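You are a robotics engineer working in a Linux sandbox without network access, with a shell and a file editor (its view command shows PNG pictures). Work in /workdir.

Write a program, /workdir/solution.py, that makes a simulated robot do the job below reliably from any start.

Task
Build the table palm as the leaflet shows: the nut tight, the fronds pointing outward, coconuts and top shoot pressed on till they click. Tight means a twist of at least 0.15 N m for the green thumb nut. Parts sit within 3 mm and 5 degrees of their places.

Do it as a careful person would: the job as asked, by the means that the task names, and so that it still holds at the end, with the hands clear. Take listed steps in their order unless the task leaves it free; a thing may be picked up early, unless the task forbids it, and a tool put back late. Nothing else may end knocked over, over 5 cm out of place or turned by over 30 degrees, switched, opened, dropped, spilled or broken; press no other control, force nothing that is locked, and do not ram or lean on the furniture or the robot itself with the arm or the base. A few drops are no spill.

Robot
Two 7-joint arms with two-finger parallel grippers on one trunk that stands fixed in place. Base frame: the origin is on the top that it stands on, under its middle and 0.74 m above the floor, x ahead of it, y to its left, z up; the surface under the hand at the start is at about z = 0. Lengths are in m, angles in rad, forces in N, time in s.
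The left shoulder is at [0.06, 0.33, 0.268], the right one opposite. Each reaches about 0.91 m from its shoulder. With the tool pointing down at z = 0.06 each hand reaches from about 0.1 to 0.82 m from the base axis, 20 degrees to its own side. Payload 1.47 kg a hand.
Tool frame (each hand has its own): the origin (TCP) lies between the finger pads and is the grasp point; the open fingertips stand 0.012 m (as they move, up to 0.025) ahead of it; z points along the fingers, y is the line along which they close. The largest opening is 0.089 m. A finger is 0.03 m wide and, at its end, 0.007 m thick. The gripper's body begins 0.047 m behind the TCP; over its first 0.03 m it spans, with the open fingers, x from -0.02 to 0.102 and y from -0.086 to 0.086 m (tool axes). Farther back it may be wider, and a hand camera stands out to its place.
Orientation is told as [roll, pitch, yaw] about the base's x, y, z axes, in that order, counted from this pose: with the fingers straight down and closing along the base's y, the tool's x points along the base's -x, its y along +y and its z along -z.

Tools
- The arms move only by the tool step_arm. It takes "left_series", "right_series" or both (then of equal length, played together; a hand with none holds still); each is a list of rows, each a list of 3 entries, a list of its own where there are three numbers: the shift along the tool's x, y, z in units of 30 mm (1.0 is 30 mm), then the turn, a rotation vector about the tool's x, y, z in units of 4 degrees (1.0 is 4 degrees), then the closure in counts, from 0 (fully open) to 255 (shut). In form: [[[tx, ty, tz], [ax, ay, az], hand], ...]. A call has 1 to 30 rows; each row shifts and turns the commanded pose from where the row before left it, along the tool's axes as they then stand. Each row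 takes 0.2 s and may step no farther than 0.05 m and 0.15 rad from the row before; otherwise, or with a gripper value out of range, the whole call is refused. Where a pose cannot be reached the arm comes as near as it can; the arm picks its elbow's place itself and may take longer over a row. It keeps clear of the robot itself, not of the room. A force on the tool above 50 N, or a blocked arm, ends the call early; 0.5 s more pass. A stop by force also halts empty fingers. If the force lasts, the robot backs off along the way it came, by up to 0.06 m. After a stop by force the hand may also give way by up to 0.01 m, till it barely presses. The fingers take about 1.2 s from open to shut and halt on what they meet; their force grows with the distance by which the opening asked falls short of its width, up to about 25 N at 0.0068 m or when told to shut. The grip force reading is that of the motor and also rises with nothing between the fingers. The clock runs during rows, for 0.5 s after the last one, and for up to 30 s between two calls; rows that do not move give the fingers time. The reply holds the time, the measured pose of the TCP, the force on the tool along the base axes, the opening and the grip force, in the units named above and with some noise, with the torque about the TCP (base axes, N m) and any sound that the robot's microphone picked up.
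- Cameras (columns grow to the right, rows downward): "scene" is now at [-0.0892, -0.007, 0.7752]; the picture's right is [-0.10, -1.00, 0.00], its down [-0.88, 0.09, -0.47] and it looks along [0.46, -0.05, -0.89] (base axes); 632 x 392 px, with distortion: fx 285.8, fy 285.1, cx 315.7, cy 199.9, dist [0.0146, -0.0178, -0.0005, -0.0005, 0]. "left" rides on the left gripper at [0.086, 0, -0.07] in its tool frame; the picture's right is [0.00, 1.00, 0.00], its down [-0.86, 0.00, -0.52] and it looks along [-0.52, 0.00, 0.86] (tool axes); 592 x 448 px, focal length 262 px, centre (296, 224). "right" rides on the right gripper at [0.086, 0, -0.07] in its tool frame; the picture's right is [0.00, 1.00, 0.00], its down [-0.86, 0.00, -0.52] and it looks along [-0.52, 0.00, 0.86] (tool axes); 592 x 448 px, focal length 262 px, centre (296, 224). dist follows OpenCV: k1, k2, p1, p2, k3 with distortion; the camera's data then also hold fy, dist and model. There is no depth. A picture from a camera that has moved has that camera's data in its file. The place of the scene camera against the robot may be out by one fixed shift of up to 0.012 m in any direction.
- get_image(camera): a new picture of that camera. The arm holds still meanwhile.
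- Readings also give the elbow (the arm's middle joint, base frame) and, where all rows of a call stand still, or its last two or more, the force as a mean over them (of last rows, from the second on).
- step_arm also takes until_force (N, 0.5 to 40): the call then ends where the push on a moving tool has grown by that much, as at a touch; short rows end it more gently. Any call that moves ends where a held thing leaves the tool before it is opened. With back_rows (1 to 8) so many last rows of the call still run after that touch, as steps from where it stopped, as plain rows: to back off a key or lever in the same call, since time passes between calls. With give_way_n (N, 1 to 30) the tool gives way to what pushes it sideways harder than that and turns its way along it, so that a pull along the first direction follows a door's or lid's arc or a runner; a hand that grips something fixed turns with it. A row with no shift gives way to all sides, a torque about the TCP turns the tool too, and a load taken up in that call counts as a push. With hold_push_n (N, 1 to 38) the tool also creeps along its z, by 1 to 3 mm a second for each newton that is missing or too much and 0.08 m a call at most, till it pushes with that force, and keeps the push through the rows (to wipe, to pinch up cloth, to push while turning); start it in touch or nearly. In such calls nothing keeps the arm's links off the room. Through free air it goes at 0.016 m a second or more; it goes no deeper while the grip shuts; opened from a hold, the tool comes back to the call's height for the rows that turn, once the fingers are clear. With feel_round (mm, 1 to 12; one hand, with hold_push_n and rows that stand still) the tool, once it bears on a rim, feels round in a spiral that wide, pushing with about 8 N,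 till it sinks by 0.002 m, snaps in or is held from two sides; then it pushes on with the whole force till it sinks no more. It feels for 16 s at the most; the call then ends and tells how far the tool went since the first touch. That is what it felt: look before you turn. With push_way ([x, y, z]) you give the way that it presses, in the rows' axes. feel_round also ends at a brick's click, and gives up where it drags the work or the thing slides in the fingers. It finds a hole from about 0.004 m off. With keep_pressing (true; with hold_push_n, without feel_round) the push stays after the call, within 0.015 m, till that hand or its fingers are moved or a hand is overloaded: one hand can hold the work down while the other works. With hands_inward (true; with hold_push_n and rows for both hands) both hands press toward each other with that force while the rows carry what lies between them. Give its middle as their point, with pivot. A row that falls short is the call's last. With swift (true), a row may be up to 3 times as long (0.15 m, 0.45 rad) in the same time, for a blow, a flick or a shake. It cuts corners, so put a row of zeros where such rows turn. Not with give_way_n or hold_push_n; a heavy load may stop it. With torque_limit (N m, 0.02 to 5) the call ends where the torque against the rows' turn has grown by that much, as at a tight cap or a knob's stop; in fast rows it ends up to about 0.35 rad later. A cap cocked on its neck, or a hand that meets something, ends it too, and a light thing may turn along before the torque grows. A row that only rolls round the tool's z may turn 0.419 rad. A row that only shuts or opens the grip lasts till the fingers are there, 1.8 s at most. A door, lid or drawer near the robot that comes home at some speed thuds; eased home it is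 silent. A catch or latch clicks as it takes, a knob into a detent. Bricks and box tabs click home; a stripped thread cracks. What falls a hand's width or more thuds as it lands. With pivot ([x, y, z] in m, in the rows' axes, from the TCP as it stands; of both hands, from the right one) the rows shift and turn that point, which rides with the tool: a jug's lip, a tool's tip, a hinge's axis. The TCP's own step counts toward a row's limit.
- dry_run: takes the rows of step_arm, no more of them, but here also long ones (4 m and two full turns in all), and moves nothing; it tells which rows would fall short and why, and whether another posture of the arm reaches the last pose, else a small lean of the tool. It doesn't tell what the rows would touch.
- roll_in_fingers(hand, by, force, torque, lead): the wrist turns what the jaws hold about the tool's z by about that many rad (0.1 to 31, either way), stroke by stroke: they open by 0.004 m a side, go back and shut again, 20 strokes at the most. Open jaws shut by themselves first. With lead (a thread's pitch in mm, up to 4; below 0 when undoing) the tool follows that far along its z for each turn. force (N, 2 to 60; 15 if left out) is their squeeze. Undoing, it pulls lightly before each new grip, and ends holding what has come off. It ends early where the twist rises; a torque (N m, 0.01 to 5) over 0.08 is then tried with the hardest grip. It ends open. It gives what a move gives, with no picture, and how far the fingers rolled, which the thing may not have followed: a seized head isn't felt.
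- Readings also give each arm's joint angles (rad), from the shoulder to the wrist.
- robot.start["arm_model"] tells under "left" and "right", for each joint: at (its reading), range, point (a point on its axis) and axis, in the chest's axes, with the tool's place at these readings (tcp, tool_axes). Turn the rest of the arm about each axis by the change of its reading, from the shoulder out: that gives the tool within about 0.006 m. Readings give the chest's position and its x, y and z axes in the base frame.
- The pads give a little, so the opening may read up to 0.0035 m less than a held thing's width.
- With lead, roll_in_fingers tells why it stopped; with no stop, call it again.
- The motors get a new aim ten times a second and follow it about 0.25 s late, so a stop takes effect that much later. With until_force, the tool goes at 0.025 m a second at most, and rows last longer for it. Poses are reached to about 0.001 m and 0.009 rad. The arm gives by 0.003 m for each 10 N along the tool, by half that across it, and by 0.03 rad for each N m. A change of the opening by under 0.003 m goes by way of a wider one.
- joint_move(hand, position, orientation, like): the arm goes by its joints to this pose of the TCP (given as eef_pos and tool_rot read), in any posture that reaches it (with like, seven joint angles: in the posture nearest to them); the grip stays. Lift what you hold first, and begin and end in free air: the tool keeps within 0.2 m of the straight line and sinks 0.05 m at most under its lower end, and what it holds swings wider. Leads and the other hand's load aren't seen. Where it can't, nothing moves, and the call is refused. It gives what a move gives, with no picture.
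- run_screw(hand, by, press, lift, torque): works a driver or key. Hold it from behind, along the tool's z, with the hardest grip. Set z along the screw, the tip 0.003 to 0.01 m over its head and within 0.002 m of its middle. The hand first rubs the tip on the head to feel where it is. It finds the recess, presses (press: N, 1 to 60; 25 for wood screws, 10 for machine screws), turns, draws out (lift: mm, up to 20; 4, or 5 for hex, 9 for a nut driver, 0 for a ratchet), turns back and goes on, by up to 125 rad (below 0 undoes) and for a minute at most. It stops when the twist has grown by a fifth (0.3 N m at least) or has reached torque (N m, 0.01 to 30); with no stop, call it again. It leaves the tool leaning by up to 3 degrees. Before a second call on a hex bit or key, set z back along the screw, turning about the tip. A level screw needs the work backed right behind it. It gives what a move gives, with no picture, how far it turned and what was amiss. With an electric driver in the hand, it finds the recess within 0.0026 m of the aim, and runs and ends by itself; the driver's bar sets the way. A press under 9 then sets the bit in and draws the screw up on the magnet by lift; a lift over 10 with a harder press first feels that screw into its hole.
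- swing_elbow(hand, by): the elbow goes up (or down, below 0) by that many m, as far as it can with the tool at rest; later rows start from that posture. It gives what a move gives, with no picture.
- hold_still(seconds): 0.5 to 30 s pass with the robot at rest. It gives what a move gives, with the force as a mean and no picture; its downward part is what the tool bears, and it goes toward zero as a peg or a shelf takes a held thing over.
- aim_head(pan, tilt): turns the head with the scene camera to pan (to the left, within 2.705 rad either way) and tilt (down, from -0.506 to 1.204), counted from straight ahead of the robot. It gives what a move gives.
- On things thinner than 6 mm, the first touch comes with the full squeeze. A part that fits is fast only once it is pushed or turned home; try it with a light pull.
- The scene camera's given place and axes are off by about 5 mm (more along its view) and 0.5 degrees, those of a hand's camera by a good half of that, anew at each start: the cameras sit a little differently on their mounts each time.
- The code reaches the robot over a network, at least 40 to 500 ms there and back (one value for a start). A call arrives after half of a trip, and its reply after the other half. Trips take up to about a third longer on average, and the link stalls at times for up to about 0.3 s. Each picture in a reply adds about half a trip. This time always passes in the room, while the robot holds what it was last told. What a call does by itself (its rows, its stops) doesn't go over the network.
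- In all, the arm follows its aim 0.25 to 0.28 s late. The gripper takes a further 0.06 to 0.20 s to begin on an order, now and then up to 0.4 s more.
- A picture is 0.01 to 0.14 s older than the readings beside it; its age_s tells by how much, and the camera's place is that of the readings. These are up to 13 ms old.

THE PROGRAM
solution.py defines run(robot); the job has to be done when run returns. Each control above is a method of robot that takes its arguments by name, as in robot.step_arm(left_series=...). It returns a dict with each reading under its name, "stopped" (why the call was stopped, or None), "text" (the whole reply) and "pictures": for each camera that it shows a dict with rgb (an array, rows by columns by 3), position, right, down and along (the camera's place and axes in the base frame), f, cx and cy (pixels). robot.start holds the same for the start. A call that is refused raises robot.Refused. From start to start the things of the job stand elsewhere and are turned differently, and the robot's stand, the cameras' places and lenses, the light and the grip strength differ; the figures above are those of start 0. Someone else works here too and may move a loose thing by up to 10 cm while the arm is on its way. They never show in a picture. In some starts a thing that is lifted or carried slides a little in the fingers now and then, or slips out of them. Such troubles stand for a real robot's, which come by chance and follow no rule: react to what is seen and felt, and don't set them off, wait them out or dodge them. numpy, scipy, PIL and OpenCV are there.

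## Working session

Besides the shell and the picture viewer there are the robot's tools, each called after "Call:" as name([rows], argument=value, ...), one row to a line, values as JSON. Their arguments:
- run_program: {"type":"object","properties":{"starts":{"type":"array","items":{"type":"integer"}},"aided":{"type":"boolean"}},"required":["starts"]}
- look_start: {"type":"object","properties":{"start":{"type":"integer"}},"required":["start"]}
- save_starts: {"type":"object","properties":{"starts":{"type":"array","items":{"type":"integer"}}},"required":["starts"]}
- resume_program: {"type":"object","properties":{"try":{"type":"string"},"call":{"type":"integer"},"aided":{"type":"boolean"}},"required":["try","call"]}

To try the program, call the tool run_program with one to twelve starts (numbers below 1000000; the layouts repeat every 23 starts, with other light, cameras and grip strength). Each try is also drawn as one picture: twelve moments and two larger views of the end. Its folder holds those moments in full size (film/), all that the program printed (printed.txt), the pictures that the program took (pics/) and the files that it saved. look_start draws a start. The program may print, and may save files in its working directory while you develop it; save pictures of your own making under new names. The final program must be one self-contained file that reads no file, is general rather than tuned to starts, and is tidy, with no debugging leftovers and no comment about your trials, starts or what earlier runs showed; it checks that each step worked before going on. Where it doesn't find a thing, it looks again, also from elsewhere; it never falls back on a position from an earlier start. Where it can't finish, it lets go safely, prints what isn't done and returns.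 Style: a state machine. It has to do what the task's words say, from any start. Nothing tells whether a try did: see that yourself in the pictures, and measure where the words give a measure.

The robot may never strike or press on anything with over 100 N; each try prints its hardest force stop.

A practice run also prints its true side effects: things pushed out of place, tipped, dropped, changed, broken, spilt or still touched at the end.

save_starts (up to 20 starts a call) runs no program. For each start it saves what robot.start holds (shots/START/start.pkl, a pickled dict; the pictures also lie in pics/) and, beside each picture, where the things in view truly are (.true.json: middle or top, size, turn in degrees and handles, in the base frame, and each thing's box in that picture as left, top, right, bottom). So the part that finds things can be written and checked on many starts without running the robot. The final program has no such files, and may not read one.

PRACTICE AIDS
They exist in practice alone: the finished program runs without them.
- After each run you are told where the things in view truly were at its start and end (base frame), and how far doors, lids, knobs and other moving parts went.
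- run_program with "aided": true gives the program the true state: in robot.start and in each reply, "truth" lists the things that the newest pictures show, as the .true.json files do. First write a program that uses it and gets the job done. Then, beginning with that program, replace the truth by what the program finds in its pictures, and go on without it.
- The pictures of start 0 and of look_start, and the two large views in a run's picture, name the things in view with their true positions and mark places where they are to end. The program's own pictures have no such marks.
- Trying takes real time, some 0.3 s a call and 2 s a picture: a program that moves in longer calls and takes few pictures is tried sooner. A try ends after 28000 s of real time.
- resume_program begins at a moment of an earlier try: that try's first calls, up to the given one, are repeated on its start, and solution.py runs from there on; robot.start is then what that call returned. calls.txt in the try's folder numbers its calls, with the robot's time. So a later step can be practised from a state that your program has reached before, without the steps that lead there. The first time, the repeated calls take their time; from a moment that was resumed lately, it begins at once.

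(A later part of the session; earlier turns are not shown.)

```bash
cd /workdir/dev; cat src/a_geometry.py src/b_arm.py src/c_view.py src/d_hand.py
```

```text
"""Builds the table palm: rings, collar, coconuts, crown, nut, fronds and top shoot."""
import copy
import itertools
import re
from dataclasses import dataclass, field
from functools import cached_property, lru_cache

import cv2
import numpy as np
from scipy import ndimage
from scipy.spatial import ConvexHull
from scipy.spatial.transform import Rotation

MM = 0.001
DEG = np.pi / 180
UP = np.array([0, 0, 1.0])
DOWNWARD = np.diag([-1.0, 1.0, -1.0])


class Setback(Exception):
    """A step did not work out; the state machine decides how to go on."""


# ---------------------------------------------------------------- geometry

def first(pair):
    return pair[0]


def frame(position=(0, 0, 0), axes=np.eye(3)):
    pose = np.eye(4)
    pose[:3, :3], pose[:3, 3] = axes, position
    return pose


def shift(x=0.0, y=0.0, z=0.0):
    return frame((x, y, z))


def turn(x=0.0, y=0.0, z=0.0):
    return frame(axes=Rotation.from_rotvec((x, y, z)).as_matrix())


def inverse(pose):
    return np.linalg.inv(pose)


def carry(pose, points):
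    """Points of a frame (or of a stack of frames) in the frame above it."""
    moved = np.asarray(points, float) @ np.swapaxes(pose[..., :3, :3], -1, -2)
    return moved + (pose[..., None, :3, 3] if np.ndim(points) > 1 else pose[..., :3, 3])


def spin(axes):
    return Rotation.from_matrix(axes[..., :3, :3]).as_rotvec()


def difference(pose, origin):
    """Shift and turn, along the base's axes, that lead from origin to pose."""
    return np.r_[pose[:3, 3] - origin[:3, 3], spin(pose[:3, :3] @ origin[:3, :3].T)]


def nudged(pose, change):
    return frame(pose[:3, 3] + change[:3], turn(*change[3:])[:3, :3] @ pose[:3, :3])


def norm(vectors):
    return np.linalg.norm(vectors, axis=-1)


def unit(vectors):
    return vectors / np.maximum(norm(vectors), 1e-12)[..., None]


def wrap(angle, period=2 * np.pi):
    return (angle + period / 2) % period - period / 2


def heading(vector):
    return np.arctan2(vector[..., 1], vector[..., 0])


def angle_between(a, b):
    return np.arccos(np.clip(np.sum(unit(np.asarray(a, float)) * unit(np.asarray(b, float)), axis=-1), -1, 1))


def tool_pose(position, yaw, tilt=0.0, roll=0.0):
    """Fingers down, the camera on the side `yaw`; a positive tilt raises the camera."""
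    return shift(*position) @ turn(z=yaw + np.pi) @ turn(x=roll, y=tilt) @ frame(axes=DOWNWARD)


def tool_angles(pose):
    """The yaw, tilt and roll that tool_pose takes."""
    axes = pose[..., :3, :3] @ DOWNWARD
    yaw = np.arctan2(axes[..., 1, 0] - axes[..., 0, 1], axes[..., 0, 0] + axes[..., 1, 1])
    lean = spin(Rotation.from_rotvec(np.multiply.outer(-yaw, (0, 0, 1.0))).as_matrix() @ axes)
    return wrap(yaw - np.pi), lean[..., 1], lean[..., 0]


def straight(start, goal, step=0.03, swing=0.1):
    """Poses on the straight way from start to goal, the start left out."""
    change = difference(goal, start)
    count = int(max(1, np.ceil(norm(change[:3]) / step - 1e-6), np.ceil(norm(change[3:]) / swing - 1e-6)))
    return [nudged(start, change * k / count) for k in range(1, count + 1)]


def distance_to_segment(points, start, end):
    way = np.subtract(end, start)
    return norm(points - start - np.clip((points - start) @ way / (way @ way), 0, 1)[..., None] * way)


def circle(radius, z, corners=36, centre=(0, 0)):
    angles = np.arange(corners) * 2 * np.pi / corners
    return np.c_[centre[0] + radius * np.cos(angles), centre[1] + radius * np.sin(angles), np.full(corners, z)]


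def lathe(*profile, corners=36):
    return np.vstack([circle(radius, z, corners) for radius, z in profile])


def grid(xs, ys, zs):
    return np.array(list(itertools.product(xs, ys, zs)), float)


# ---------------------------------------------------------------- arms

OPEN, SHUT = 0.0885, 0.0
ROWS_PER_CALL = 30
HIGH = 0.4
PLAIN_RANGE = np.array([[-4, 4], [-1.2, 4], [-4, 4], [0.45, 4], [-2.35, 2.35], [0.1, 4], [-2.95, 2.95]])


def fingertip(gap):
    """How far the fingertips stand ahead of the TCP at this opening."""
    return np.interp(gap, [0, .008, .019, .037, .054, .072, .0885],
                     [.0238, .0243, .0244, .0236, .0214, .0175, .0113])


class Arm:
    """One arm: its kinematics, the pose it was last told, and its moves."""

    def __init__(self, robot, side):
        self.robot, self.side, self.readings = robot, side, robot.start
        model = robot.start["arm_model"][side]
        chest = frame(robot.start["chest position"], np.transpose(robot.start["chest axes"]))
        self.rest = np.array(model["at"])
        self.limits = np.clip(model["range"], PLAIN_RANGE[:, :1], PLAIN_RANGE[:, 1:])
        self.axes = unit(np.array(model["axis"]) @ chest[:3, :3].T)
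        self.pivots = carry(chest, model["point"])
        self.rest_pose = chest @ frame(model["tcp"], Rotation.from_matrix(np.transpose(model["tool_axes"])).as_matrix())
        self.shoulder = self.pivots[0]
        self.outward = np.sign(self.shoulder[1])
        self.bias = np.zeros(3)
        self.mount = np.eye(4)
        self.closure, self.heard = 0, []
        self.aim, self.aim_weight = self.pose, 1

    @property
    def pose(self):
        axes = Rotation.from_euler("xyz", self.readings[self.side + "_tool_rot"]).as_matrix()
        return frame(self.bias + self.readings[self.side + "_eef_pos"], axes @ DOWNWARD)

    @property
    def joints(self):
        return np.array(self.readings[self.side + "_joint angles"])

    @property
    def gap(self):
        return self.readings[self.side + "_finger_gap"]

    @property
    def force(self):
        return np.array(self.readings[self.side + "_ft_force"])

    @property
    def twist(self):
        return self.polar(self.pose, self.joints[6])[3]

    @property
    def drift(self):
        """How far the joints have wandered from the plain posture, in which the elbow is on top."""
        return np.abs(self.joints - self.postures(self.pose[None])[0][0])[[2, 4, 5]].max()

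    @property
    def parking(self):
        return self.from_polar(0.46, self.outward * 70 * DEG, HIGH)

    @property
    def parked(self):
        return norm(self.aim[:3, 3] - self.parking[:3, 3]) < 0.03

    def chain(self, joints):
        """Tool poses, joint axes and joint pivots for a stack of postures."""
        link = np.tile(np.eye(4), (len(joints), 1, 1))
        axes, pivots = [], []
        for axis, pivot, angles in zip(self.axes, self.pivots, (joints - self.rest).T):
            axes.append(link[:, :3, :3] @ axis)
            pivots.append(carry(link, pivot))
            hinge = np.tile(np.eye(4), (len(joints), 1, 1))
            hinge[:, :3, :3] = Rotation.from_rotvec(np.outer(angles, axis)).as_matrix()
            hinge[:, :3, 3] = pivot - hinge[:, :3, :3] @ pivot
            link = link @ hinge
        return link @ self.rest_pose, np.stack(axes, 1), np.stack(pivots, 1)

    def links(self, joints):
        """Points along the forearm and the wrist, for a stack of postures."""
        poses, _, pivots = self.chain(joints)
        share = np.linspace(0, 1, 8)[:, None, None]
        spans = [(pivots[:, 3], pivots[:, 5]), (pivots[:, 5], poses[:, :3, 3] - 0.25 * poses[:, :3, 2])]
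        return np.concatenate([start + share * (end - start) for start, end in spans]).swapaxes(0, 1)

    def postures(self, poses):
        """The plain postures for a stack of tool poses, and each one's room to its limits (below 0: out of reach)."""
        wrists = poses[:, :3, 3] - 0.15 * poses[:, :3, 2] - self.shoulder
        bearing = heading(wrists)
        twist = wrap(tool_angles(poses)[0] - bearing)
        lean = np.arcsin(np.clip(np.sum(poses[:, :2, 2] * unit(wrists[:, :2]), axis=1), -1, 1))
        zero = np.zeros(len(poses))
        lift = np.interp(norm(wrists[:, :2]), [0.2, 0.45, 0.72], [-0.5, 0.2, 0.9])
        bend = np.interp(norm(wrists[:, :2]), [0.2, 0.45, 0.72], [2.9, 2.2, 1.0])
        joints = np.c_[-self.outward * bearing, lift, zero, bend, zero, np.pi - lift - bend - lean,
                       self.outward * twist]
        free = [0, 1, 3, 4, 5, 6]
        for _ in range(14):
            reached, axes, pivots = self.chain(joints)
            error = np.c_[poses[:, :3, 3] - reached[:, :3, 3],
                          0.3 * spin(poses[:, :3, :3] @ np.swapaxes(reached[:, :3, :3], 1, 2))]
            levers = np.concatenate([np.cross(axes, reached[:, None, :3, 3] - pivots), 0.3 * axes], 2)[:, free]
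            normal = levers @ np.swapaxes(levers, 1, 2) + 1e-4 * np.eye(6)
            step = np.linalg.solve(normal, levers @ error[..., None])[..., 0]
            joints[:, free] += step / np.maximum(1, np.abs(step).max(1) / 0.5)[:, None]
        room = np.minimum(joints - self.limits[:, 0], self.limits[:, 1] - joints)
        return joints, np.where(norm(error) < 1 * MM, room.min(1), -1.0)

    def polar(self, pose, wound=None):
        """Radius, bearing and height about the shoulder, the hand's twist against that bearing, tilt and roll."""
        offset = pose[:3, 3] - self.shoulder
        yaw, tilt, roll = tool_angles(pose)
        twist = yaw - heading(offset)
        near = 0.0 if wound is None else self.outward * wound
        return np.array([norm(offset[:2]), heading(offset), pose[2, 3], near + wrap(twist - near), tilt, roll])

    def from_polar(self, radius, bearing, height, twist=0.0, tilt=0.0, roll=0.0):
        x, y = self.shoulder[:2] + radius * np.array([np.cos(bearing), np.sin(bearing)])
        return tool_pose((x, y, height), bearing + twist, tilt, roll)

    def sweep(self, stations):
        """Poses that lead round the shoulder from one polar station through the others."""
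        poses = []
        for start, end in zip(stations, stations[1:]):
            change = end - start
            length = norm(np.array([change[0], change[1] * max(start[0], end[0]), change[2]]))
            turning = max(abs(change[1] + change[3]), abs(change[3]), abs(change[1])) + norm(change[4:])
            count = int(max(1, np.ceil(length / 0.034), np.ceil(turning / 0.135)))
            poses += [self.from_polar(*(start + change * k / count)) for k in range(1, count + 1)]
        return poses

    def arc(self, goal):
        """Poses that lead to goal without winding the wrist past its ends."""
        return self.sweep([self.polar(self.aim, self.joints[6]), self.polar(goal)])

    def rows(self, poses, start=None):
        rows, before = [], self.aim if start is None else start
        for pose in poses:
            step = inverse(before) @ pose
            rows.append([(step[:3, 3] / 0.03).tolist(), (spin(step) / (4 * DEG)).tolist(), self.closure])
            before = pose
        return rows

    def reaches(self, poses):
        """Whether the robot itself says that it can follow these poses."""
        stride = int(np.ceil(len(poses) / ROWS_PER_CALL))
        reply = self.robot.dry_run(**{self.side + "_series": self.rows(poses[::-1][::stride][::-1])})
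        return not reply.get(self.side + " hand would fall short")

    def note(self, reply, aim=None):
        """Takes a reply in; without `aim` the commanded pose is unknown and is taken from the readings."""
        self.readings = reply
        self.heard += re.findall(r"\w+", " ".join(re.findall(r"heard:(.*)", reply["text"])))
        if aim is None:
            self.aim, self.aim_weight = self.pose, 1
        else:
            self.aim = aim
        return reply

    def play(self, poses, settle=1, **options):
        """Follows the poses, a row each; gives the last reply."""
        poses = list(poses) + [poses[-1]] * settle
        for begin in range(0, len(poses), ROWS_PER_CALL):
            part = poses[begin:begin + ROWS_PER_CALL]
            reply = self.robot.step_arm(**{self.side + "_series": self.rows(part)}, **options)
            if spoilt(reply) or "hold_push_n" in options or "give_way_n" in options:
                return self.note(reply)
            self.note(reply, part[-1])
        if settle > 1 and norm(self.force) < 2.5:
            self.aim_weight = min(self.aim_weight + 1, 8)
            self.aim = nudged(self.aim, difference(self.pose, self.aim) / self.aim_weight)
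        return reply

    def swing_to(self, goal):
        """Goes to goal by the joints, into the plain posture."""
        orientation = Rotation.from_matrix(goal[:3, :3] @ DOWNWARD).as_euler("xyz")
        return self.note(self.robot.joint_move(hand=self.side, position=(goal[:3, 3] - self.bias).tolist(),
                                               orientation=orientation.tolist(),
                                               like=self.postures(goal[None])[0][0].tolist()))

    def glide(self, goal, step=0.03, **options):
        return self.play(straight(self.aim, goal, step), **options)

    def close_in(self, goal, force=5):
        """Goes straight to goal, the last bit from where the tool is measured to be. False if it meets something."""
        way = self.aim[:3, 3] - goal[:3, 3]
        for pose in (shift(*unit(way) * min(norm(way), 4 * MM)) @ goal, goal):
            reply = self.glide(pose, 5 * MM, settle=2, until_force=force)
            if spoilt(reply):
                return False
            self.aim = self.pose
        return True

    def move_by(self, way, step=0.01, **options):
        return self.glide(shift(*way) @ self.aim, step, **options)

    def roll(self, angle, rate, **options):
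        """Turns the tool about its own z by `rate` a row."""
        count = max(1, int(np.ceil(abs(angle) / rate)))
        return self.play([self.aim @ turn(z=angle * k / count) for k in range(1, count + 1)], **options)

    def set_gap(self, gap):
        self.closure = 255 if gap <= SHUT else int(np.clip(round((0.0905 - gap) / 0.000358), 0, 255))
        return self.play([self.aim], settle=0)

    def look(self):
        view = View(self.robot.get_image(camera=self.side)["pictures"][self.side], self)
        correction = 0.6 * np.clip(view.tool[:3, 3] - self.pose[:3, 3], -1.5 * MM, 1.5 * MM)
        self.bias, self.aim = self.bias + correction, shift(*correction) @ self.aim
        return view


def spoilt(reply):
    """Whether a move was stopped or fell short."""
    return bool(reply["stopped"]) or "out of reach" in reply["text"]


def play_together(paths, settle=1):
    """Moves both arms at once, each along its own poses."""
    length = max(len(poses) for poses in paths.values()) + settle
    paths = {arm: list(poses) + [poses[-1]] * (length - len(poses)) for arm, poses in paths.items()}
    for begin in range(0, length, ROWS_PER_CALL):
        parts = {arm: poses[begin:begin + ROWS_PER_CALL] for arm, poses in paths.items()}
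        reply = next(iter(paths)).robot.step_arm(**{arm.side + "_series": arm.rows(parts[arm]) for arm in paths})
        for arm in paths:
            arm.note(reply, None if spoilt(reply) else parts[arm][-1])
        if spoilt(reply):
            return False
    return True


# ---------------------------------------------------------------- pictures

LENS = shift(0.086, 0, -0.07) @ turn(y=-31.14 * DEG) @ turn(z=90 * DEG)


def camera_frame(picture):
    axes = np.array([picture["right"], picture["down"], picture["along"]], float).T
    return frame(picture["position"], Rotation.from_matrix(axes).as_matrix())


def hue(colours):
    """Red and blue against green, on a log scale: a colour without its brightness."""
    logs = np.log(np.maximum(colours, 0) + 4)
    return logs[..., [0, 2]] - logs[..., 1:2]


def sample(image, pixels):
    pixels = np.asarray(pixels, np.float32)
    flat = pixels.reshape(-1, 2)
    padded = np.pad(flat, ((0, 256 - len(flat) % 256), (0, 0))).reshape(-1, 256, 2)
    values = cv2.remap(image, padded, None, cv2.INTER_LINEAR).reshape((-1,) + image.shape[2:])
    return values[:len(flat)].reshape(pixels.shape[:-1] + image.shape[2:])


class View:
    """A picture from a hand's camera."""

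    def __init__(self, picture, arm):
        self.arm, self.gap = arm, arm.gap
        self.rgb = np.ascontiguousarray(picture["rgb"])
        self.size = np.array(self.rgb.shape[1::-1])
        self.focal = picture["f"]
        self.centre = np.array([picture["cx"], picture["cy"]]) - 0.5
        self.told = camera_frame(picture)
        self.tool = self.told @ inverse(LENS)
        self.liked = None, None

    @cached_property
    def halved(self):
        half = object.__new__(View)
        half.arm, half.gap, half.told, half.tool, half.liked = self.arm, self.gap, self.told, self.tool, (None, None)
        half.size, half.focal, half.centre = self.size // 2, self.focal / 2, (self.centre - 0.5) / 2
        half.rgb = cv2.resize(self.rgb, tuple(half.size), interpolation=cv2.INTER_AREA)
        half.free = cv2.erode(self.free, np.ones((2, 2)))[1::2, 1::2]
        return half

    def without(self, solids):
        """The same picture, with these solids left out like the hand."""
        other, covered = copy.copy(self), np.zeros_like(self.free)
        for solid in solids:
            if self.local(solid)[:, 2].min() > 0.01:
                self.paint(covered, solid, 1)
        other.__dict__.pop("halved", None)
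        other.free = self.free * (1 - cv2.dilate(covered, np.ones((7, 7))))
        return other

    def coarse(self, place):
        """The picture at a size that gives about a millimetre a pixel at this place."""
        return self.halved if norm(self.eye - place) < 0.21 else self

    @cached_property
    def colour(self):
        return cv2.GaussianBlur(self.rgb.astype(np.float32), (0, 0), 0.6)

    @cached_property
    def free(self):
        """The pixels that the hand does not hide."""
        free = np.zeros(self.rgb.shape[:2], np.uint8)
        free[3:-3, 3:-3] = 1
        for solid in hand_solids(self.gap)[:5]:
            self.paint(free, carry(self.tool, solid), 0)
        return cv2.erode(free, np.ones((3, 3)))

    @cached_property
    def edges(self):
        """How clear an edge (0 to 255) lies at each pixel, across each of eight directions."""
        across, down = (cv2.Sobel(self.colour, -1, *order, scale=1 / 8) for order in ((1, 0), (0, 1)))
        xx, xy, yy = (cv2.transform(a * b, np.ones((1, 3))) for a, b in ((across, across), (across, down), (down, down)))
        total = np.sqrt(xx + yy)
        directions = np.arange(8) * np.pi / 8
        along = [np.cos(a) ** 2 * xx + np.sin(2 * a) * xy + np.sin(a) ** 2 * yy for a in directions]
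        slopes = [np.maximum(total * (np.maximum(square, 0) / (xx + yy + 1e-6)) ** 2 - 1, 0) for square in along]
        return np.array([255 * slope / (slope + 4) for slope in slopes], np.uint8)

    @cached_property
    def sparkle(self):
        """How much whiter each pixel is than those round it."""
        pale = self.rgb.min(2).astype(np.float32)
        return cv2.GaussianBlur(pale, (0, 0), 1.2) - cv2.GaussianBlur(pale, (0, 0), 2.4)

    @cached_property
    def white_spots(self):
        """Pixel positions of small bright dots."""
        pale, peak = self.rgb.min(2).astype(np.float32), self.sparkle
        rows, columns = np.nonzero((peak == cv2.dilate(peak, np.ones((3, 3)))) & (peak > 3) & (self.free > 0))
        spots = []
        for index, (dy, dx) in ((columns, (0, 1)), (rows, (1, 0))):
            before, here, after = (peak[rows + k * dy, columns + k * dx] for k in (-1, 0, 1))
            spots.append(index + (after - before) / (2 * (2 * here - before - after) + 1e-6))
        spots = np.column_stack(spots)
        if not len(spots):
            return spots
        round_about = sample(pale, spots[:, None] + circle(4.0, 0, 12)[:, :2])
        centre = sample(pale, spots)
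        return spots[np.sort(round_about)[:, -2] < centre - 0.5 * (centre - np.median(round_about, 1))]

    def likeness(self, shape):
        if self.liked[0] is not shape:
            self.liked = shape, np.uint8(255 * np.sqrt(shape.likeness(hue(self.colour))))
        return self.liked[1]

    def shows(self, pixels):
        return sample(self.free, pixels) > 0

    @property
    def pose(self):
        return self.told @ self.arm.mount

    @property
    def eye(self):
        return self.pose[:3, 3]

    def local(self, points):
        pose = self.pose
        return (np.asarray(points) - pose[:3, 3]) @ pose[:3, :3]

    def project(self, points):
        local = self.local(points)
        return local[..., :2] / np.maximum(local[..., 2:], 1e-3) * self.focal + self.centre

    def rays(self, pixels):
        flat = (np.asarray(pixels, float) - self.centre) / self.focal
        return np.concatenate([flat, np.ones(flat.shape[:-1] + (1,))], -1) @ self.pose[:3, :3].T

    def on_level(self, pixels, z):
        rays = self.rays(pixels)
        return self.eye + rays * ((z - self.eye[2]) / np.minimum(rays[..., 2], -1e-3))[..., None]

    def paint(self, image, points, value):
        """Fills the outline of a convex solid."""
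        outline = cv2.convexHull(np.clip(self.project(points) * 16, -1e6, 1e6).astype(np.int32))
        cv2.fillConvexPoly(image, outline, value, shift=4)

    def level_map(self, z):
        """The matrix that takes (x, y, 1) on the level z to pixels."""
        lens = np.array([[self.focal, 0, self.centre[0]], [0, self.focal, self.centre[1]], [0, 0, 1]])
        seen = inverse(self.pose)[:3]
        return lens @ np.c_[seen[:, :2], seen[:, 2] * z + seen[:, 3]]


def surface_points(views):
    """Points on the things in three pictures taken side by side, by sweeping a level through the room."""
    main, others = views[0], views[1:]
    size, above = tuple(main.size), main.eye[2]
    baseline = max(norm(view.eye - main.eye) for view in others)
    levels = [-0.04]
    while levels[-1] < above - 0.11:
        depth = above - levels[-1]
        levels.append(levels[-1] + depth ** 2 / main.focal / baseline * (0.8 + 4 * max(levels[-1], 0) / above))
    levels = np.r_[np.linspace(-0.9, -0.6, 4), levels]
    detail = [view.colour - cv2.GaussianBlur(view.colour, (0, 0), 2.5) for view in views]
    detail = [image * cv2.erode(view.free, np.ones((9, 9)))[..., None] for image, view in zip(detail, views)]
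    costs = np.empty((len(levels), size[1], size[0]), np.float32)
    add_up = np.ones((1, 3), np.float32)
    strength = cv2.blur(cv2.transform(np.abs(detail[0]), add_up), (7, 7))
    for cost, z in zip(costs, levels):
        misfits = []
        for view, image in zip(others, detail[1:]):
            warp = view.level_map(z) @ np.linalg.inv(main.level_map(z))
            moved = cv2.warpPerspective(image, warp, size, flags=cv2.INTER_LINEAR | cv2.WARP_INVERSE_MAP)
            misfits.append(cv2.blur(cv2.transform(cv2.absdiff(moved, detail[0]), add_up), (7, 7)))
        cost[:] = (misfits[0] + misfits[1] + np.maximum(*misfits)) / 3
    best = np.clip(costs.argmin(0), 1, len(levels) - 2)
    before, least, after = (np.take_along_axis(costs, (best + k)[None], 0)[0] for k in (-1, 0, 1))
    fine = best + np.clip((before - after) / (2 * np.maximum(before, after) - 2 * least + 1e-6), -0.5, 0.5)
    for k in range(-2, 3):
        np.put_along_axis(costs, np.clip(best + k, 0, len(levels) - 1)[None], np.inf, 0)
    sure = (least < 0.72 * costs.min(0)) & (least < 0.7 * strength) & (best > 4) & (main.free > 0)
    sure &= np.abs(cv2.medianBlur(fine.astype(np.float32), 5) - fine) < 1
    patches, _ = ndimage.label(sure & (ndimage.maximum_filter(best * sure, 3) - best <= 2))
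    sure = (np.bincount(patches.ravel())[patches] > 40 + 7000 * np.maximum(levels[best], 0) ** 2) & (patches > 0)
    rows, columns = np.nonzero(sure)
    return main.on_level(np.c_[columns, rows], np.interp(fine[sure], np.arange(len(levels)), levels))


# ---------------------------------------------------------------- the hand's own shape

@lru_cache(maxsize=500)
def hand_solids(gap):
    """Corners of convex pieces that make up the hand, in the tool's frame."""
    tip, half = fingertip(gap), gap / 2
    solids = []
    for side in (1, -1):
        finger = np.vstack([grid((-.016, .016), (half + .0016, half + .007), (tip - .0013, tip - .038)),
                            grid((-.0145, .0145), (half,), (tip, tip - .036)),
                            grid((-.008, .008), (half + .012,), (tip - .015, tip - .04))])
        link = np.vstack([grid((-.012, .012), (half + .004, half + .017), (tip - .038,)),
                          grid((-.015, .015), (max(half - .006, 0), half + .038), (tip - .064,)),
                          grid((-.019, .019), (0, .055 + .7 * half), (-.068,)),
                          grid((-.022, .022), (0, .052), (-.1,))])
        solids += [finger * (1, side, 1), link * (1, side, 1)]
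    body = np.vstack([grid((-.021, .029), (-.049, .049), (-.045,)), grid((-.028, .033), (-.05, .05), (-.09,)),
                      grid((-.036, .036), (-.053, .053), (-.17,))])
    back = grid((-.054, -.03), (-.017, .017), (-.08, -.117))
    camera, bracket = (np.array([(x, y, z) for x, z in profile for y in (-width, width)]) for width, profile in (
        (.022, ((.112, -.086), (.097, -.062), (.068, -.077), (.085, -.101))),
        (.012, ((.085, -.099), (.076, -.083), (.033, -.106), (.033, -.123)))))
    wrist = lathe((.045, -.17), (.045, -.3), corners=8)
    return solids + [body, back, camera, bracket, wrist]


def finger_shape(gap):
    """The two pads and the plates that bear them, as the hand's camera sees them."""
    tip, half = fingertip(gap), gap / 2
    rounding = circle(2.5 * MM, 0, 12)[:, :2]
    pad = [(x + dx, y, tip + z + dz) for x, y, z in grid((-.012, .012), (half, half + .002), (-.0025, -.032))
           for dx, dz in rounding]
    plate = grid((-.0159, .0159), (half + .0016, half + .0069), (tip - .0013, tip - .036))
    return Shape("fingers", [np.array(solid) * (1, side, 1) for solid in (pad, plate) for side in (1, -1)])


def calibrate(arm, views):
    """Finds how the camera really sits on the hand, from pictures of the open fingers."""
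    fingers, tip = finger_shape(np.mean([view.gap for view in views])), fingertip(OPEN)
    placed, best = np.eye(4), -1.0
    for depth in np.arange(-20, 21, 2.5) * MM:
        trial = shift(*(LENS[:3, 2] * depth))
        evidence = []
        for view in views:
            points, normals, _ = fingers.outline(view, view.tool @ trial)
            pixels = view.project(carry(view.tool @ trial, points))
            dark = np.uint8(255 * np.clip((110 - view.colour.max(2)) / 40, 0, 1))
            ends = points[:, 2] > tip - np.where(points[:, 0] > 0, 0.012, 0.03)
            evidence.append(edge_evidence(view, dark, pixels[ends], normals[ends], 36))
        evidence = np.mean(evidence, 0)
        if evidence.max() > best:
            best, offset = evidence.max(), np.unravel_index(evidence.argmax(), evidence.shape)[::-1]
            distance = views[0].local(carry(views[0].tool @ trial, (0, 0, tip - 0.008)))[2]
            placed = shift(*(LENS[:3, :2] @ (np.array(offset) - 36) * distance / views[0].focal)) @ trial
    start, change = placed @ shift(z=tip), np.zeros(6)
    for reach in (4, 3, 2, 1.5):
        found = []
        for view in views:
            match = matches(fingers, view.tool @ nudged(start, change) @ shift(z=-tip), view, reach,
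                            np.ones_like(view.rgb[..., 0]))
            match[3] *= match[0][:, 2] > tip - np.where(match[0][:, 0] > 0, 0.012, 0.03)
            found.append(match)

        def residuals(values):
            trial = nudged(start, values) @ shift(z=-tip)
            return np.concatenate([misfit(view, view.tool @ trial, match) for view, match in zip(views, found)])

        change = solve(residuals, change, np.array([.005] * 3 + [.002, .002, .002]), reach / 5)
    arm.mount = inverse(LENS) @ inverse(nudged(start, change) @ shift(z=-tip)) @ LENS
    return best
```

```bash
cd /workdir/dev; cat src/e_fit.py src/f_parts.py src/g_terrain.py
```

```text
# ---------------------------------------------------------------- fitting shapes to pictures

@dataclass(eq=False)
class Shape:
    """A thing made of convex solids, with the rims of its holes (marks) and its white dots (spots).

    It looks the same after a turn of `period` about its z (0: after any); `rests` are the sides it can lie on."""
    name: str
    solids: list
    hue: tuple = (0, 0)
    marks: list = field(default_factory=list)
    spots: np.ndarray = field(default_factory=lambda: np.zeros((0, 3)))
    period: float = 0.0
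    rests: list = field(default_factory=list)

    @cached_property
    def corners(self):
        return np.vstack(self.solids)

    @cached_property
    def middle(self):
        return (self.corners.min(0) + self.corners.max(0)) / 2

    @cached_property
    def radius(self):
        return norm(self.corners - self.middle).max()

    @cached_property
    def faces(self):
        return [np.unique(ConvexHull(solid).equations.round(7), axis=0) for solid in self.solids]

    def resting(self, down):
        """The pose in which it lies on the table with `down` downward and its middle over the origin."""
        pose = frame(axes=Rotation.align_vectors([(0, 0, -1)], [down])[0].as_matrix())
        return shift(*-carry(pose, self.middle)[:2], -carry(pose, self.corners)[:, 2].min()) @ pose

    @cached_property
    def lies(self):
        """For each of its rests, the poses that look different, a few degrees apart."""
        poses = []
        for down in self.rests:
            period = self.period if abs(down[2]) == 1 and not any(down[:2]) else 360 * DEG
            step = min(0.0032 / self.radius + 3 * DEG, 20 * DEG)
            yaws = np.linspace(0, period, int(period / step) + 1, endpoint=False)
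            poses.append([turn(z=yaw) @ self.resting(down) for yaw in yaws])
        return poses

    def likeness(self, hues):
        """How much each of these hues is like the thing's own, from 0 to 1."""
        own = np.array(self.hue, np.float32)
        strength = norm(own)
        along, across = hues @ own / strength, hues @ np.float32([own[1], -own[0]]) / strength
        askew = across / (0.07 + 0.22 * np.maximum(along, 0.5 * strength))
        return np.exp(-0.5 * askew ** 2) * np.interp((along + 0.08) / strength, [0.35, 0.65, 2.0, 3.0], [0, 1, 1, 0])

    def hides(self, points, eye):
        """Which points (in the shape's frame) the shape itself hides from the eye."""
        hidden = np.zeros(len(points), bool)
        for faces in self.faces:
            closing = (points - eye) @ faces[:, :3].T
            share = -(faces[:, :3] @ eye + faces[:, 3] + 0.3 * MM) / np.where(closing == 0, 1e-12, closing)
            enter = np.where(closing <= 0, share, -np.inf).max(1)
            leave = np.where(closing > 0, share, np.inf).min(1)
            hidden |= (enter < leave) & (enter < 1) & (leave > 0)
        return hidden

    def outline(self, view, pose, spacing=1.5, marks=True):
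        """Points along the silhouette and the visible marks, with their outward normals in the picture."""
        loops = [solid[cv2.convexHull(view.project(carry(pose, solid)).astype(np.float32), returnPoints=False)[:, 0]]
                 for solid in self.solids]
        outer = sum(map(len, loops))
        loops += self.marks if marks else []
        starts, ends = np.vstack(loops), np.vstack([np.roll(loop, -1, 0) for loop in loops])
        sides = view.project(carry(pose, ends)) - view.project(carry(pose, starts))
        lengths = np.minimum(norm(sides), 600)
        travelled = np.arange(spacing / 2, lengths.sum() - 1e-6, spacing)
        side = np.searchsorted(np.cumsum(lengths), travelled)
        share = 1 - (np.cumsum(lengths)[side] - travelled) / lengths[side]
        points = starts[side] + (ends - starts)[side] * share[:, None]
        normals = unit(sides[side] @ [[0, -1], [1, 0]])
        is_outer = side < outer
        keep = np.ones(len(points), bool)
        if len(self.solids) > 1 and len(points):
            covered = np.zeros(view.rgb.shape[:2], np.uint8)
            for solid in self.solids:
                view.paint(covered, carry(pose, solid), 255)
            keep = ~is_outer | (sample(covered, view.project(carry(pose, points)) + 1.6 * normals) < 150)
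        if not is_outer.all():
            keep[~is_outer] = ~self.hides(points[~is_outer], carry(inverse(pose), view.eye))
        return points[keep], normals[keep], is_outer[keep]

    def seen_spots(self, view, pose):
        if not len(self.spots):
            return self.spots
        spots = self.spots[~self.hides(self.spots, carry(inverse(pose), view.eye))]
        return spots[view.shows(view.project(carry(pose, spots)))]


def shifted(view, pixels, reach):
    """Flat indices of these pixels under every shift of up to `reach`."""
    width, height = view.size
    columns, rows = np.rint(pixels).astype(int).T[..., None] + np.arange(-reach, reach + 1)
    return np.clip(rows, 0, height - 1)[:, :, None] * width + np.clip(columns, 0, width - 1)[:, None, :]


def edge_evidence(view, likeness, pixels, normals, reach):
    """For each shift of an outline by up to `reach` pixels: how well it lies on edges with the right colour inside."""
    direction = np.rint(heading(normals) / (np.pi / 8)).astype(int) % 8
    edges = view.edges.ravel()[shifted(view, pixels, reach) + direction[:, None, None] * view.size.prod()]
    inside = 255 if likeness is None else likeness.ravel()[shifted(view, pixels - 1.2 * normals, reach)]
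    return (edges.astype(np.uint16) * inside).sum(0, dtype=np.int32) / 255 ** 2 / max(len(pixels), 1)


def evidence(shape, pose, view, reach, count=90):
    """How well the picture bears a pose out (0 to about 1), for each shift by up to `reach` pixels."""
    size = shape.radius * view.focal / max(view.local(carry(pose, shape.middle))[2], 0.03)
    points, normals, outer = shape.outline(view, pose, max(1.5, 6 * size / count))
    pixels = view.project(carry(pose, points))
    if not (outer & view.shows(pixels)).sum() > 0.25 * outer.sum():
        return np.zeros((2 * reach + 1,) * 2)
    outer, inner = outer & view.shows(pixels), ~outer & view.shows(pixels)
    total = edge_evidence(view, view.likeness(shape), pixels[outer], normals[outer], reach)
    if inner.sum() > 3:
        total *= 0.85 + 0.4 * edge_evidence(view, None, pixels[inner], normals[inner], reach)
    spots = shape.seen_spots(view, pose)
    if len(spots):
        brightness = view.sparkle.ravel()[shifted(view, view.project(carry(pose, spots)), reach)]
        total *= 0.9 + 0.4 * np.clip(brightness / 5, 0, 1).mean(0)
    return total


def nearest_edges(view, pixels, normals, reach):
    """How far along each normal the likeliest edge lies, and how strong it is."""
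    steps = np.arange(-reach - 0.75, reach + 0.76, 0.25)
    profiles = sample(view.colour, pixels[:, None] + normals[:, None] * steps[:, None])
    slopes, steps = norm(profiles[:, 4:] - profiles[:, :-4]), steps[2:-2]
    peaks = (slopes[:, 1:-1] >= slopes[:, 2:]) & (slopes[:, 1:-1] >= slopes[:, :-2])
    merit = peaks * np.sqrt(slopes[:, 1:-1]) * np.exp(-0.5 * (steps[1:-1] / reach) ** 2)
    best = merit.argmax(1) + 1
    before, here, after = (slopes[np.arange(len(pixels)), best + k] for k in (-1, 0, 1))
    offsets = steps[best] + 0.25 * np.clip((after - before) / (2 * (2 * here - before - after) + 1e-6), -1, 1)
    return offsets, here * (merit.max(1) > 0)


def matches(shape, pose, view, reach, free=None):
    """Points of the shape, the pixels that they belong at, the directions in which these hold, and weights."""
    free = view.free if free is None else free
    points, normals, _ = shape.outline(view, pose)
    found = [(np.zeros((0, 3)), np.zeros((0, 2)), np.zeros((0, 2)), np.zeros(0))]
    if len(points):
        pixels = view.project(carry(pose, points))
        offsets, strength = nearest_edges(view, pixels, normals, reach)
        pixels = pixels + normals * offsets[:, None]
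        found.append((points, pixels, normals, np.clip((strength - 2) / 10, 0, 1) * (sample(free, pixels) > 0)))
    spots = shape.seen_spots(view, pose)
    if len(spots) and len(view.white_spots):
        distances = norm(view.project(carry(pose, spots))[:, None] - view.white_spots)
        pixels, weights = view.white_spots[distances.argmin(1)], 3.0 * (distances.min(1) < reach + 0.5)
        found += [(spots, pixels, np.tile(axis, (len(spots), 1)), weights) for axis in np.eye(2)]
    return [np.concatenate(column) for column in zip(*found)]


def misfit(view, pose, match):
    points, pixels, normals, weights = match
    return np.sum((view.project(carry(pose, points)) - pixels) * normals, axis=1) * weights


def solve(residuals, start, spread, scale):
    """Robust least squares for changes whose likely sizes are `spread`, going on from `start`."""
    values = np.array(start, float)
    for _ in range(3):
        errors = residuals(values)
        slopes = np.column_stack([(residuals(values + step) - errors) / 1e-5 for step in 1e-5 * np.eye(len(values))])
        slopes = slopes * spread
        weighted = slopes.T / (1 + (errors / scale) ** 2) / (4 * scale) ** 2
        normal = weighted @ slopes + np.eye(len(values))
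        values -= spread * np.linalg.solve(normal, weighted @ errors + values / spread)
    return values


def refine(shape, pose, views, spread, reaches=(5, 3, 2, 1.5), pivot=None, axes=np.eye(3)):
    """The pose near the given one that fits the pictures best; `spread` is its leeway (shift, turn) along `axes`."""
    pivot = shift(*(shape.middle if pivot is None else pivot))
    start, back = pose @ pivot, inverse(pivot)
    change, spread = np.zeros(6), np.asarray(spread, float)

    def changed(values):
        return nudged(start, np.r_[axes @ values[:3], axes @ values[3:]]) @ back

    for reach in reaches:
        found = [matches(shape, changed(change), view, reach) for view in views]

        def residuals(values):
            trial = changed(values)
            return np.concatenate([misfit(view, trial, match) for view, match in zip(views, found)])

        change = solve(residuals, change, spread, reach / 5)
    return changed(change)

# ---------------------------------------------------------------- the parts (sizes in mm, z up as built in)

UPRIGHT, UPSIDE_DOWN, ON_SIDE, IN_RACK = (0, 0, -1), (0, 0, 1), (1, 0, 0), (0.02, 0, -1)
SOCKETS, SLOTS = circle(26 * MM, 8 * MM, 3), circle(30.8 * MM, 14 * MM, 6)


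def turned(*profile, corners=24):
    return lathe(*profile, corners=corners) * MM


def hole(radius, z, centre=(0, 0)):
    return circle(radius * MM, z * MM, 16, centre)


def sixfold(points):
    return [carry(turn(z=k * 60 * DEG), np.array(points) * MM) for k in range(6)]


def ring_shape(name, half_width, dot_radius, colour):
    corner = half_width / np.cos(15 * DEG)
    body = carry(turn(z=15 * DEG), turned((corner, 7.2), (corner, 15.6), corners=12))
    foot = turned((half_width - 4.5, 0), (half_width - 4.5, 7.2))
    dots = carry(turn(z=15 * DEG), circle(dot_radius, 15.9, 12) * MM)
    return Shape(name, [body, foot], colour, [hole(4.3, 15.7)], dots, 30 * DEG, [UPRIGHT, UPSIDE_DOWN, ON_SIDE])


def frond_shape():
    tab, block = grid((-5.7, 5.7), (-1.7, 1.7), (0, 12.2)), grid((-7.9, 7.9), (-2.8, 2.8), (12.2, 33.2))
    stalk = np.vstack([grid((x,), (-1.5, 1.5), (z - 1.5, z + 1.5)) for x, z in ((7.9, 32.4), (18, 39.2))])
    cuts = [np.array([(x, 0, z + 1.3), (x, width, z - droop), (x, -width, z - droop)]) for x, z, width, droop in (
        (18, 39.4, 1.5, 1), (34, 44.8, 12.3, 2.8), (53, 46.5, 15.7, 4.6), (72, 41.5, 12.8, 3.7), (89, 31.5, 5.1, 2.1),
        (101.5, 21.3, 1, 0))]
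    solids = [tab, block, stalk] + [np.vstack(pair) for pair in zip(cuts, cuts[1:])]
    beads = np.array([(33.8, 0, 48.1), (53.2, 0, 49.5), (72.6, 0, 44.4), (89.6, 0, 34.6)])
    rests = [(0.2, 0, -0.98), IN_RACK, (-0.09, 0.37, 0.93), (-0.09, -0.37, 0.93), (0.1, 0.91, -0.39),
             (0.1, -0.91, -0.39)]
    return Shape("frond", [solid * MM for solid in solids], (-0.75, -0.56), [], beads * MM, 360 * DEG, rests)


RINGS = [ring_shape("large ring", 25.1, 21.5, (0.34, -0.24)),
         ring_shape("medium ring", 21.1, 17.5, (0.47, -0.58)),
         ring_shape("small ring", 17.4, 13.5, (0.2, -0.67))]
BASE = Shape("base", [turned((62.3, 0), (62.3, 12), corners=36), turned((60, 12), (25, 23)),
                      turned((4, 23), (4, 186), (3.2, 187), corners=12)], (0.08, -0.22), rests=[UPRIGHT])
COLLAR = Shape("collar", [turned((34.8, 0), (34.8, 8), corners=36), turned((10.8, 8), (10.8, 30))], (0.28, -0.2),
               [hole(4.5, 30)] + [hole(4.0, 8, socket[:2]) for socket in SOCKETS],
               period=120 * DEG, rests=[UPRIGHT, UPSIDE_DOWN, (0.675, 0, 0.737)])
CROWN = Shape("crown", [turned((42.4, 0), (42.4, 14), corners=36), turned((14, 14), (14, 26))], (-0.75, -0.56),
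              [hole(4.5, 26)] + sixfold(grid((23.4, 38.2), (-3.5, 3.5), (14,))[[0, 1, 3, 2]]),
              period=60 * DEG, rests=[UPRIGHT, UPSIDE_DOWN, (0.39, 0, 0.92)])
NUT = Shape("nut", [turned((8.6, 0), (8.6, 6.5)), turned((12.6, 6.5), (12.6, 19), (11.6, 20))], (-0.68, -0.51),
            [hole(4.4, 20)], rests=[UPRIGHT, UPSIDE_DOWN, ON_SIDE])
COCONUT = Shape("coconut", [turned((2.9, 0), (2.9, 6.5), corners=12),
                            turned((4.5, 6.5), (10, 10.9), (10.2, 20.5), (6.3, 25), (1, 28.2))], (0.3, -0.33),
                rests=[UPRIGHT, (0.84, 0, -0.54), ON_SIDE, (0.75, 0, 0.66)])
SHOOT = Shape("top shoot", [turned((3.5, 0), (3.5, 6.5), corners=12), turned((6.8, 6.5), (6.8, 22), (3, 25))]
              + sixfold([(0, 0, 22), (4.9, 0, 30), (7.7, 0, 30), (6.4, 2.4, 30), (6.4, -2.4, 30), (10.8, 0, 44.6)]),
              (-0.4, -0.98), period=60 * DEG, rests=[UPRIGHT, (0.86, 0.5, -0.07)])
FROND = frond_shape()
KIT = {BASE: 1, RINGS[0]: 2, RINGS[1]: 2, RINGS[2]: 2, COLLAR: 1, COCONUT: 3, CROWN: 1, NUT: 1, FROND: 6, SHOOT: 1}
ROD_TOP = 0.187

# ---------------------------------------------------------------- what stands on the table

CELL = 4 * MM
MAP_CORNER = np.array([-0.4, -1.15])
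MAP_CELLS = (400, 575)


def cells(points):
    index = np.floor((points[..., :2] - MAP_CORNER) / CELL).astype(int)
    return np.clip(index[..., 0], 0, MAP_CELLS[0] - 1), np.clip(index[..., 1], 0, MAP_CELLS[1] - 1)


def mark_footprint(mask, points, value=1):
    outline = cv2.convexHull((((points[:, :2] - MAP_CORNER) / CELL - 0.5)[:, ::-1] * 16).astype(np.int32))
    return cv2.fillConvexPoly(mask, outline, float(value), shift=4)


def footprint(points, margin=0.0):
    """The map's cells under a convex solid."""
    return widened(mark_footprint(np.zeros(MAP_CELLS, np.uint8), points), margin) > 0


def widened(heights, margin):
    size = 2 * int(round(margin / CELL)) + 1
    return cv2.dilate(heights, cv2.getStructuringElement(cv2.MORPH_ELLIPSE, (size, size)))


class Scan:
    """What three pictures, taken side by side, show of the things' surfaces."""

    def __init__(self, views):
        self.views, self.view = views, views[0]
        self.points = surface_points(views)
        columns, rows = np.rint(self.view.project(self.points)).astype(int).T
        self.colours = self.view.colour[rows, columns]
        self.level = np.median(np.r_[0, self.points[np.abs(self.points[:, 2]) < 0.008, 2]])
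        self.heights = np.full(self.view.rgb.shape[:2], -1, np.float32)
        self.heights[rows, columns] = self.points[:, 2]

    def verdict(self, points):
        """+1 for points that this scan sees too, -1 for points that it sees through."""
        pixels = np.rint(self.view.project(points))
        near = sample(cv2.dilate(self.heights, np.ones((7, 7))) + 1, pixels) - 1
        here = sample(self.heights + 1, pixels) - 1
        tolerance = 0.008 + 0.1 * points[:, 2]
        return 1 * (np.abs(near - points[:, 2]) < tolerance) - 1 * ((here > -0.5) & (near < points[:, 2] - tolerance))

    def heights_apart_from(self, parts, others):
        """The height over each cell (NaN: not seen), without the parts and without what the other scans see through."""
        masks = np.zeros((2,) + self.heights.shape, np.uint8)
        for part in parts:
            for corners in part.solids:
                if self.view.local(corners)[:, 2].min() > 0.02:
                    self.view.paint(masks[int(corners[:, 2].max() > 0.07)], corners, 1)
        low, tall = (sample(widened(mask, 9 * CELL), self.view.project(self.points)) > 0 for mask in masks)
        points = self.points[(self.points[:, 2] > -0.015) & ~tall & ~(low & (self.points[:, 2] < 0.08))]
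        raised = points[:, 2] > 0.012
        if raised.any():
            raised[raised] = sum(other.verdict(points[raised]) for other in others) < 0
        points = points[~raised]
        heights = np.full(MAP_CELLS, -1, np.float32)
        np.maximum.at(heights, cells(points), np.maximum(points[:, 2] - self.level, 0))
        heights = np.minimum(heights, ndimage.rank_filter(heights, -3, 3))
        return np.where(heights < 0, np.nan, heights)


def tall_things(heights, unseen):
    """Things that stand high, their gaps filled. They may slope down on any side where no ground was seen."""
    tall = np.where(heights > 0.06, heights, 0)
    patches, _ = ndimage.label(widened(np.uint8(tall > 0), 5 * CELL))
    sizes = np.bincount(patches[tall > 0], minlength=patches.max() + 1)
    tall[sizes[patches] < 14] = 0
    slope = np.where(sizes[patches] > 150, tall, 0)
    distance, nearest = ndimage.distance_transform_edt(tall == 0, return_indices=True)
    nearby = np.minimum(tall[tuple(nearest)] + 1.7 * CELL * np.float32(distance), tall.max())
    for patch in np.nonzero(sizes > 150)[0]:
        outline = footprint(MAP_CORNER + (np.argwhere((patches == patch) & (tall > 0)) + 0.5) * CELL)
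        tall = np.where(outline & (tall == 0), nearby, tall)
    for _ in range(20):
        slope = np.maximum(slope, widened(slope, 2 * CELL) - 3.5 * CELL)
    ground = ndimage.uniform_filter(np.float32(~unseen & (heights < 0.011)), 5) > 0.4
    return np.where(unseen & (widened(np.uint8(ground), 5 * CELL) == 0), np.maximum(slope, tall), tall)


def low_things(heights, unseen, hidden):
    """Things that lie low. The scans show them too wide, so they are trimmed, except toward what is hidden."""
    heights = np.where(unseen, -widened(-widened(heights, 4 * CELL), 4 * CELL), heights)
    heights = np.where(hidden, 0.06, cv2.medianBlur(np.minimum(heights, 0.06), 5))
    heights = -widened(-heights, 2 * CELL)
    patches, _ = ndimage.label((heights > 0.009) & ~hidden)
    return heights * (patches > 0) * (np.bincount(patches.ravel())[patches] > 25)


class Relief:
    """Heights over the table, for keeping clear of things."""

    def __init__(self, heights, columns):
        self.heights, self.columns, self.cache = heights, columns, {}

    def clearance(self, points, margin, with_columns=True):
        """How far the lowest of each set of points stays above whatever lies within `margin` of it."""
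        key = margin, with_columns
        if key not in self.cache:
            self.cache[key] = widened(np.maximum(self.heights, self.columns * with_columns), margin)
        return (points[..., 2] - self.cache[key][cells(points)]).min(-1)

    def hand_clearance(self, poses, gap):
        fingers, body = hand_points(round(gap, 3))
        return np.minimum(self.clearance(carry(poses, fingers), CELL),
                          self.clearance(carry(poses, body), 2 * CELL) - 0.005)

    def arm_clearance(self, links):
        return self.clearance(links, 0.056, with_columns=False) - 0.056

    def open_sight(self, eyes, target, radius):
        """Whether nothing stands between each eye and a thing of this radius."""
        way = eyes - target
        steps = np.arange(radius + 0.012, 0.3, CELL)[:, None, None]
        points = target + np.minimum(steps, norm(way)[:, None]) * unit(way)
        return self.clearance(points.swapaxes(0, 1), 2 * CELL) > 0


def skin(solids, spacing):
    """Points on and in convex solids, at most about `spacing` apart."""
    points = []
    for solid in solids:
        for corners in solid[ConvexHull(solid).simplices]:
            count = int(np.ceil(norm(corners - np.roll(corners, 1, 0)).max() / spacing))
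            shares = np.array([(a, b, count - a - b) for a in range(count + 1) for b in range(count + 1 - a)]) / count
            points.append(shares @ corners)
    points = np.vstack(solids + points)
    return points[np.unique(np.rint(points / spacing), axis=0, return_index=True)[1]]


@lru_cache(maxsize=None)
def hand_outline(gap):
    return np.vstack(hand_solids(gap) + [skin(hand_solids(gap), 0.035)])


@lru_cache(maxsize=None)
def hand_points(gap):
    solids = hand_solids(gap)
    return (np.vstack([solids[0], solids[2], skin([solids[0], solids[2]], 0.006)]),
            skin([solids[1], solids[3], *solids[4:]], 0.016))
```

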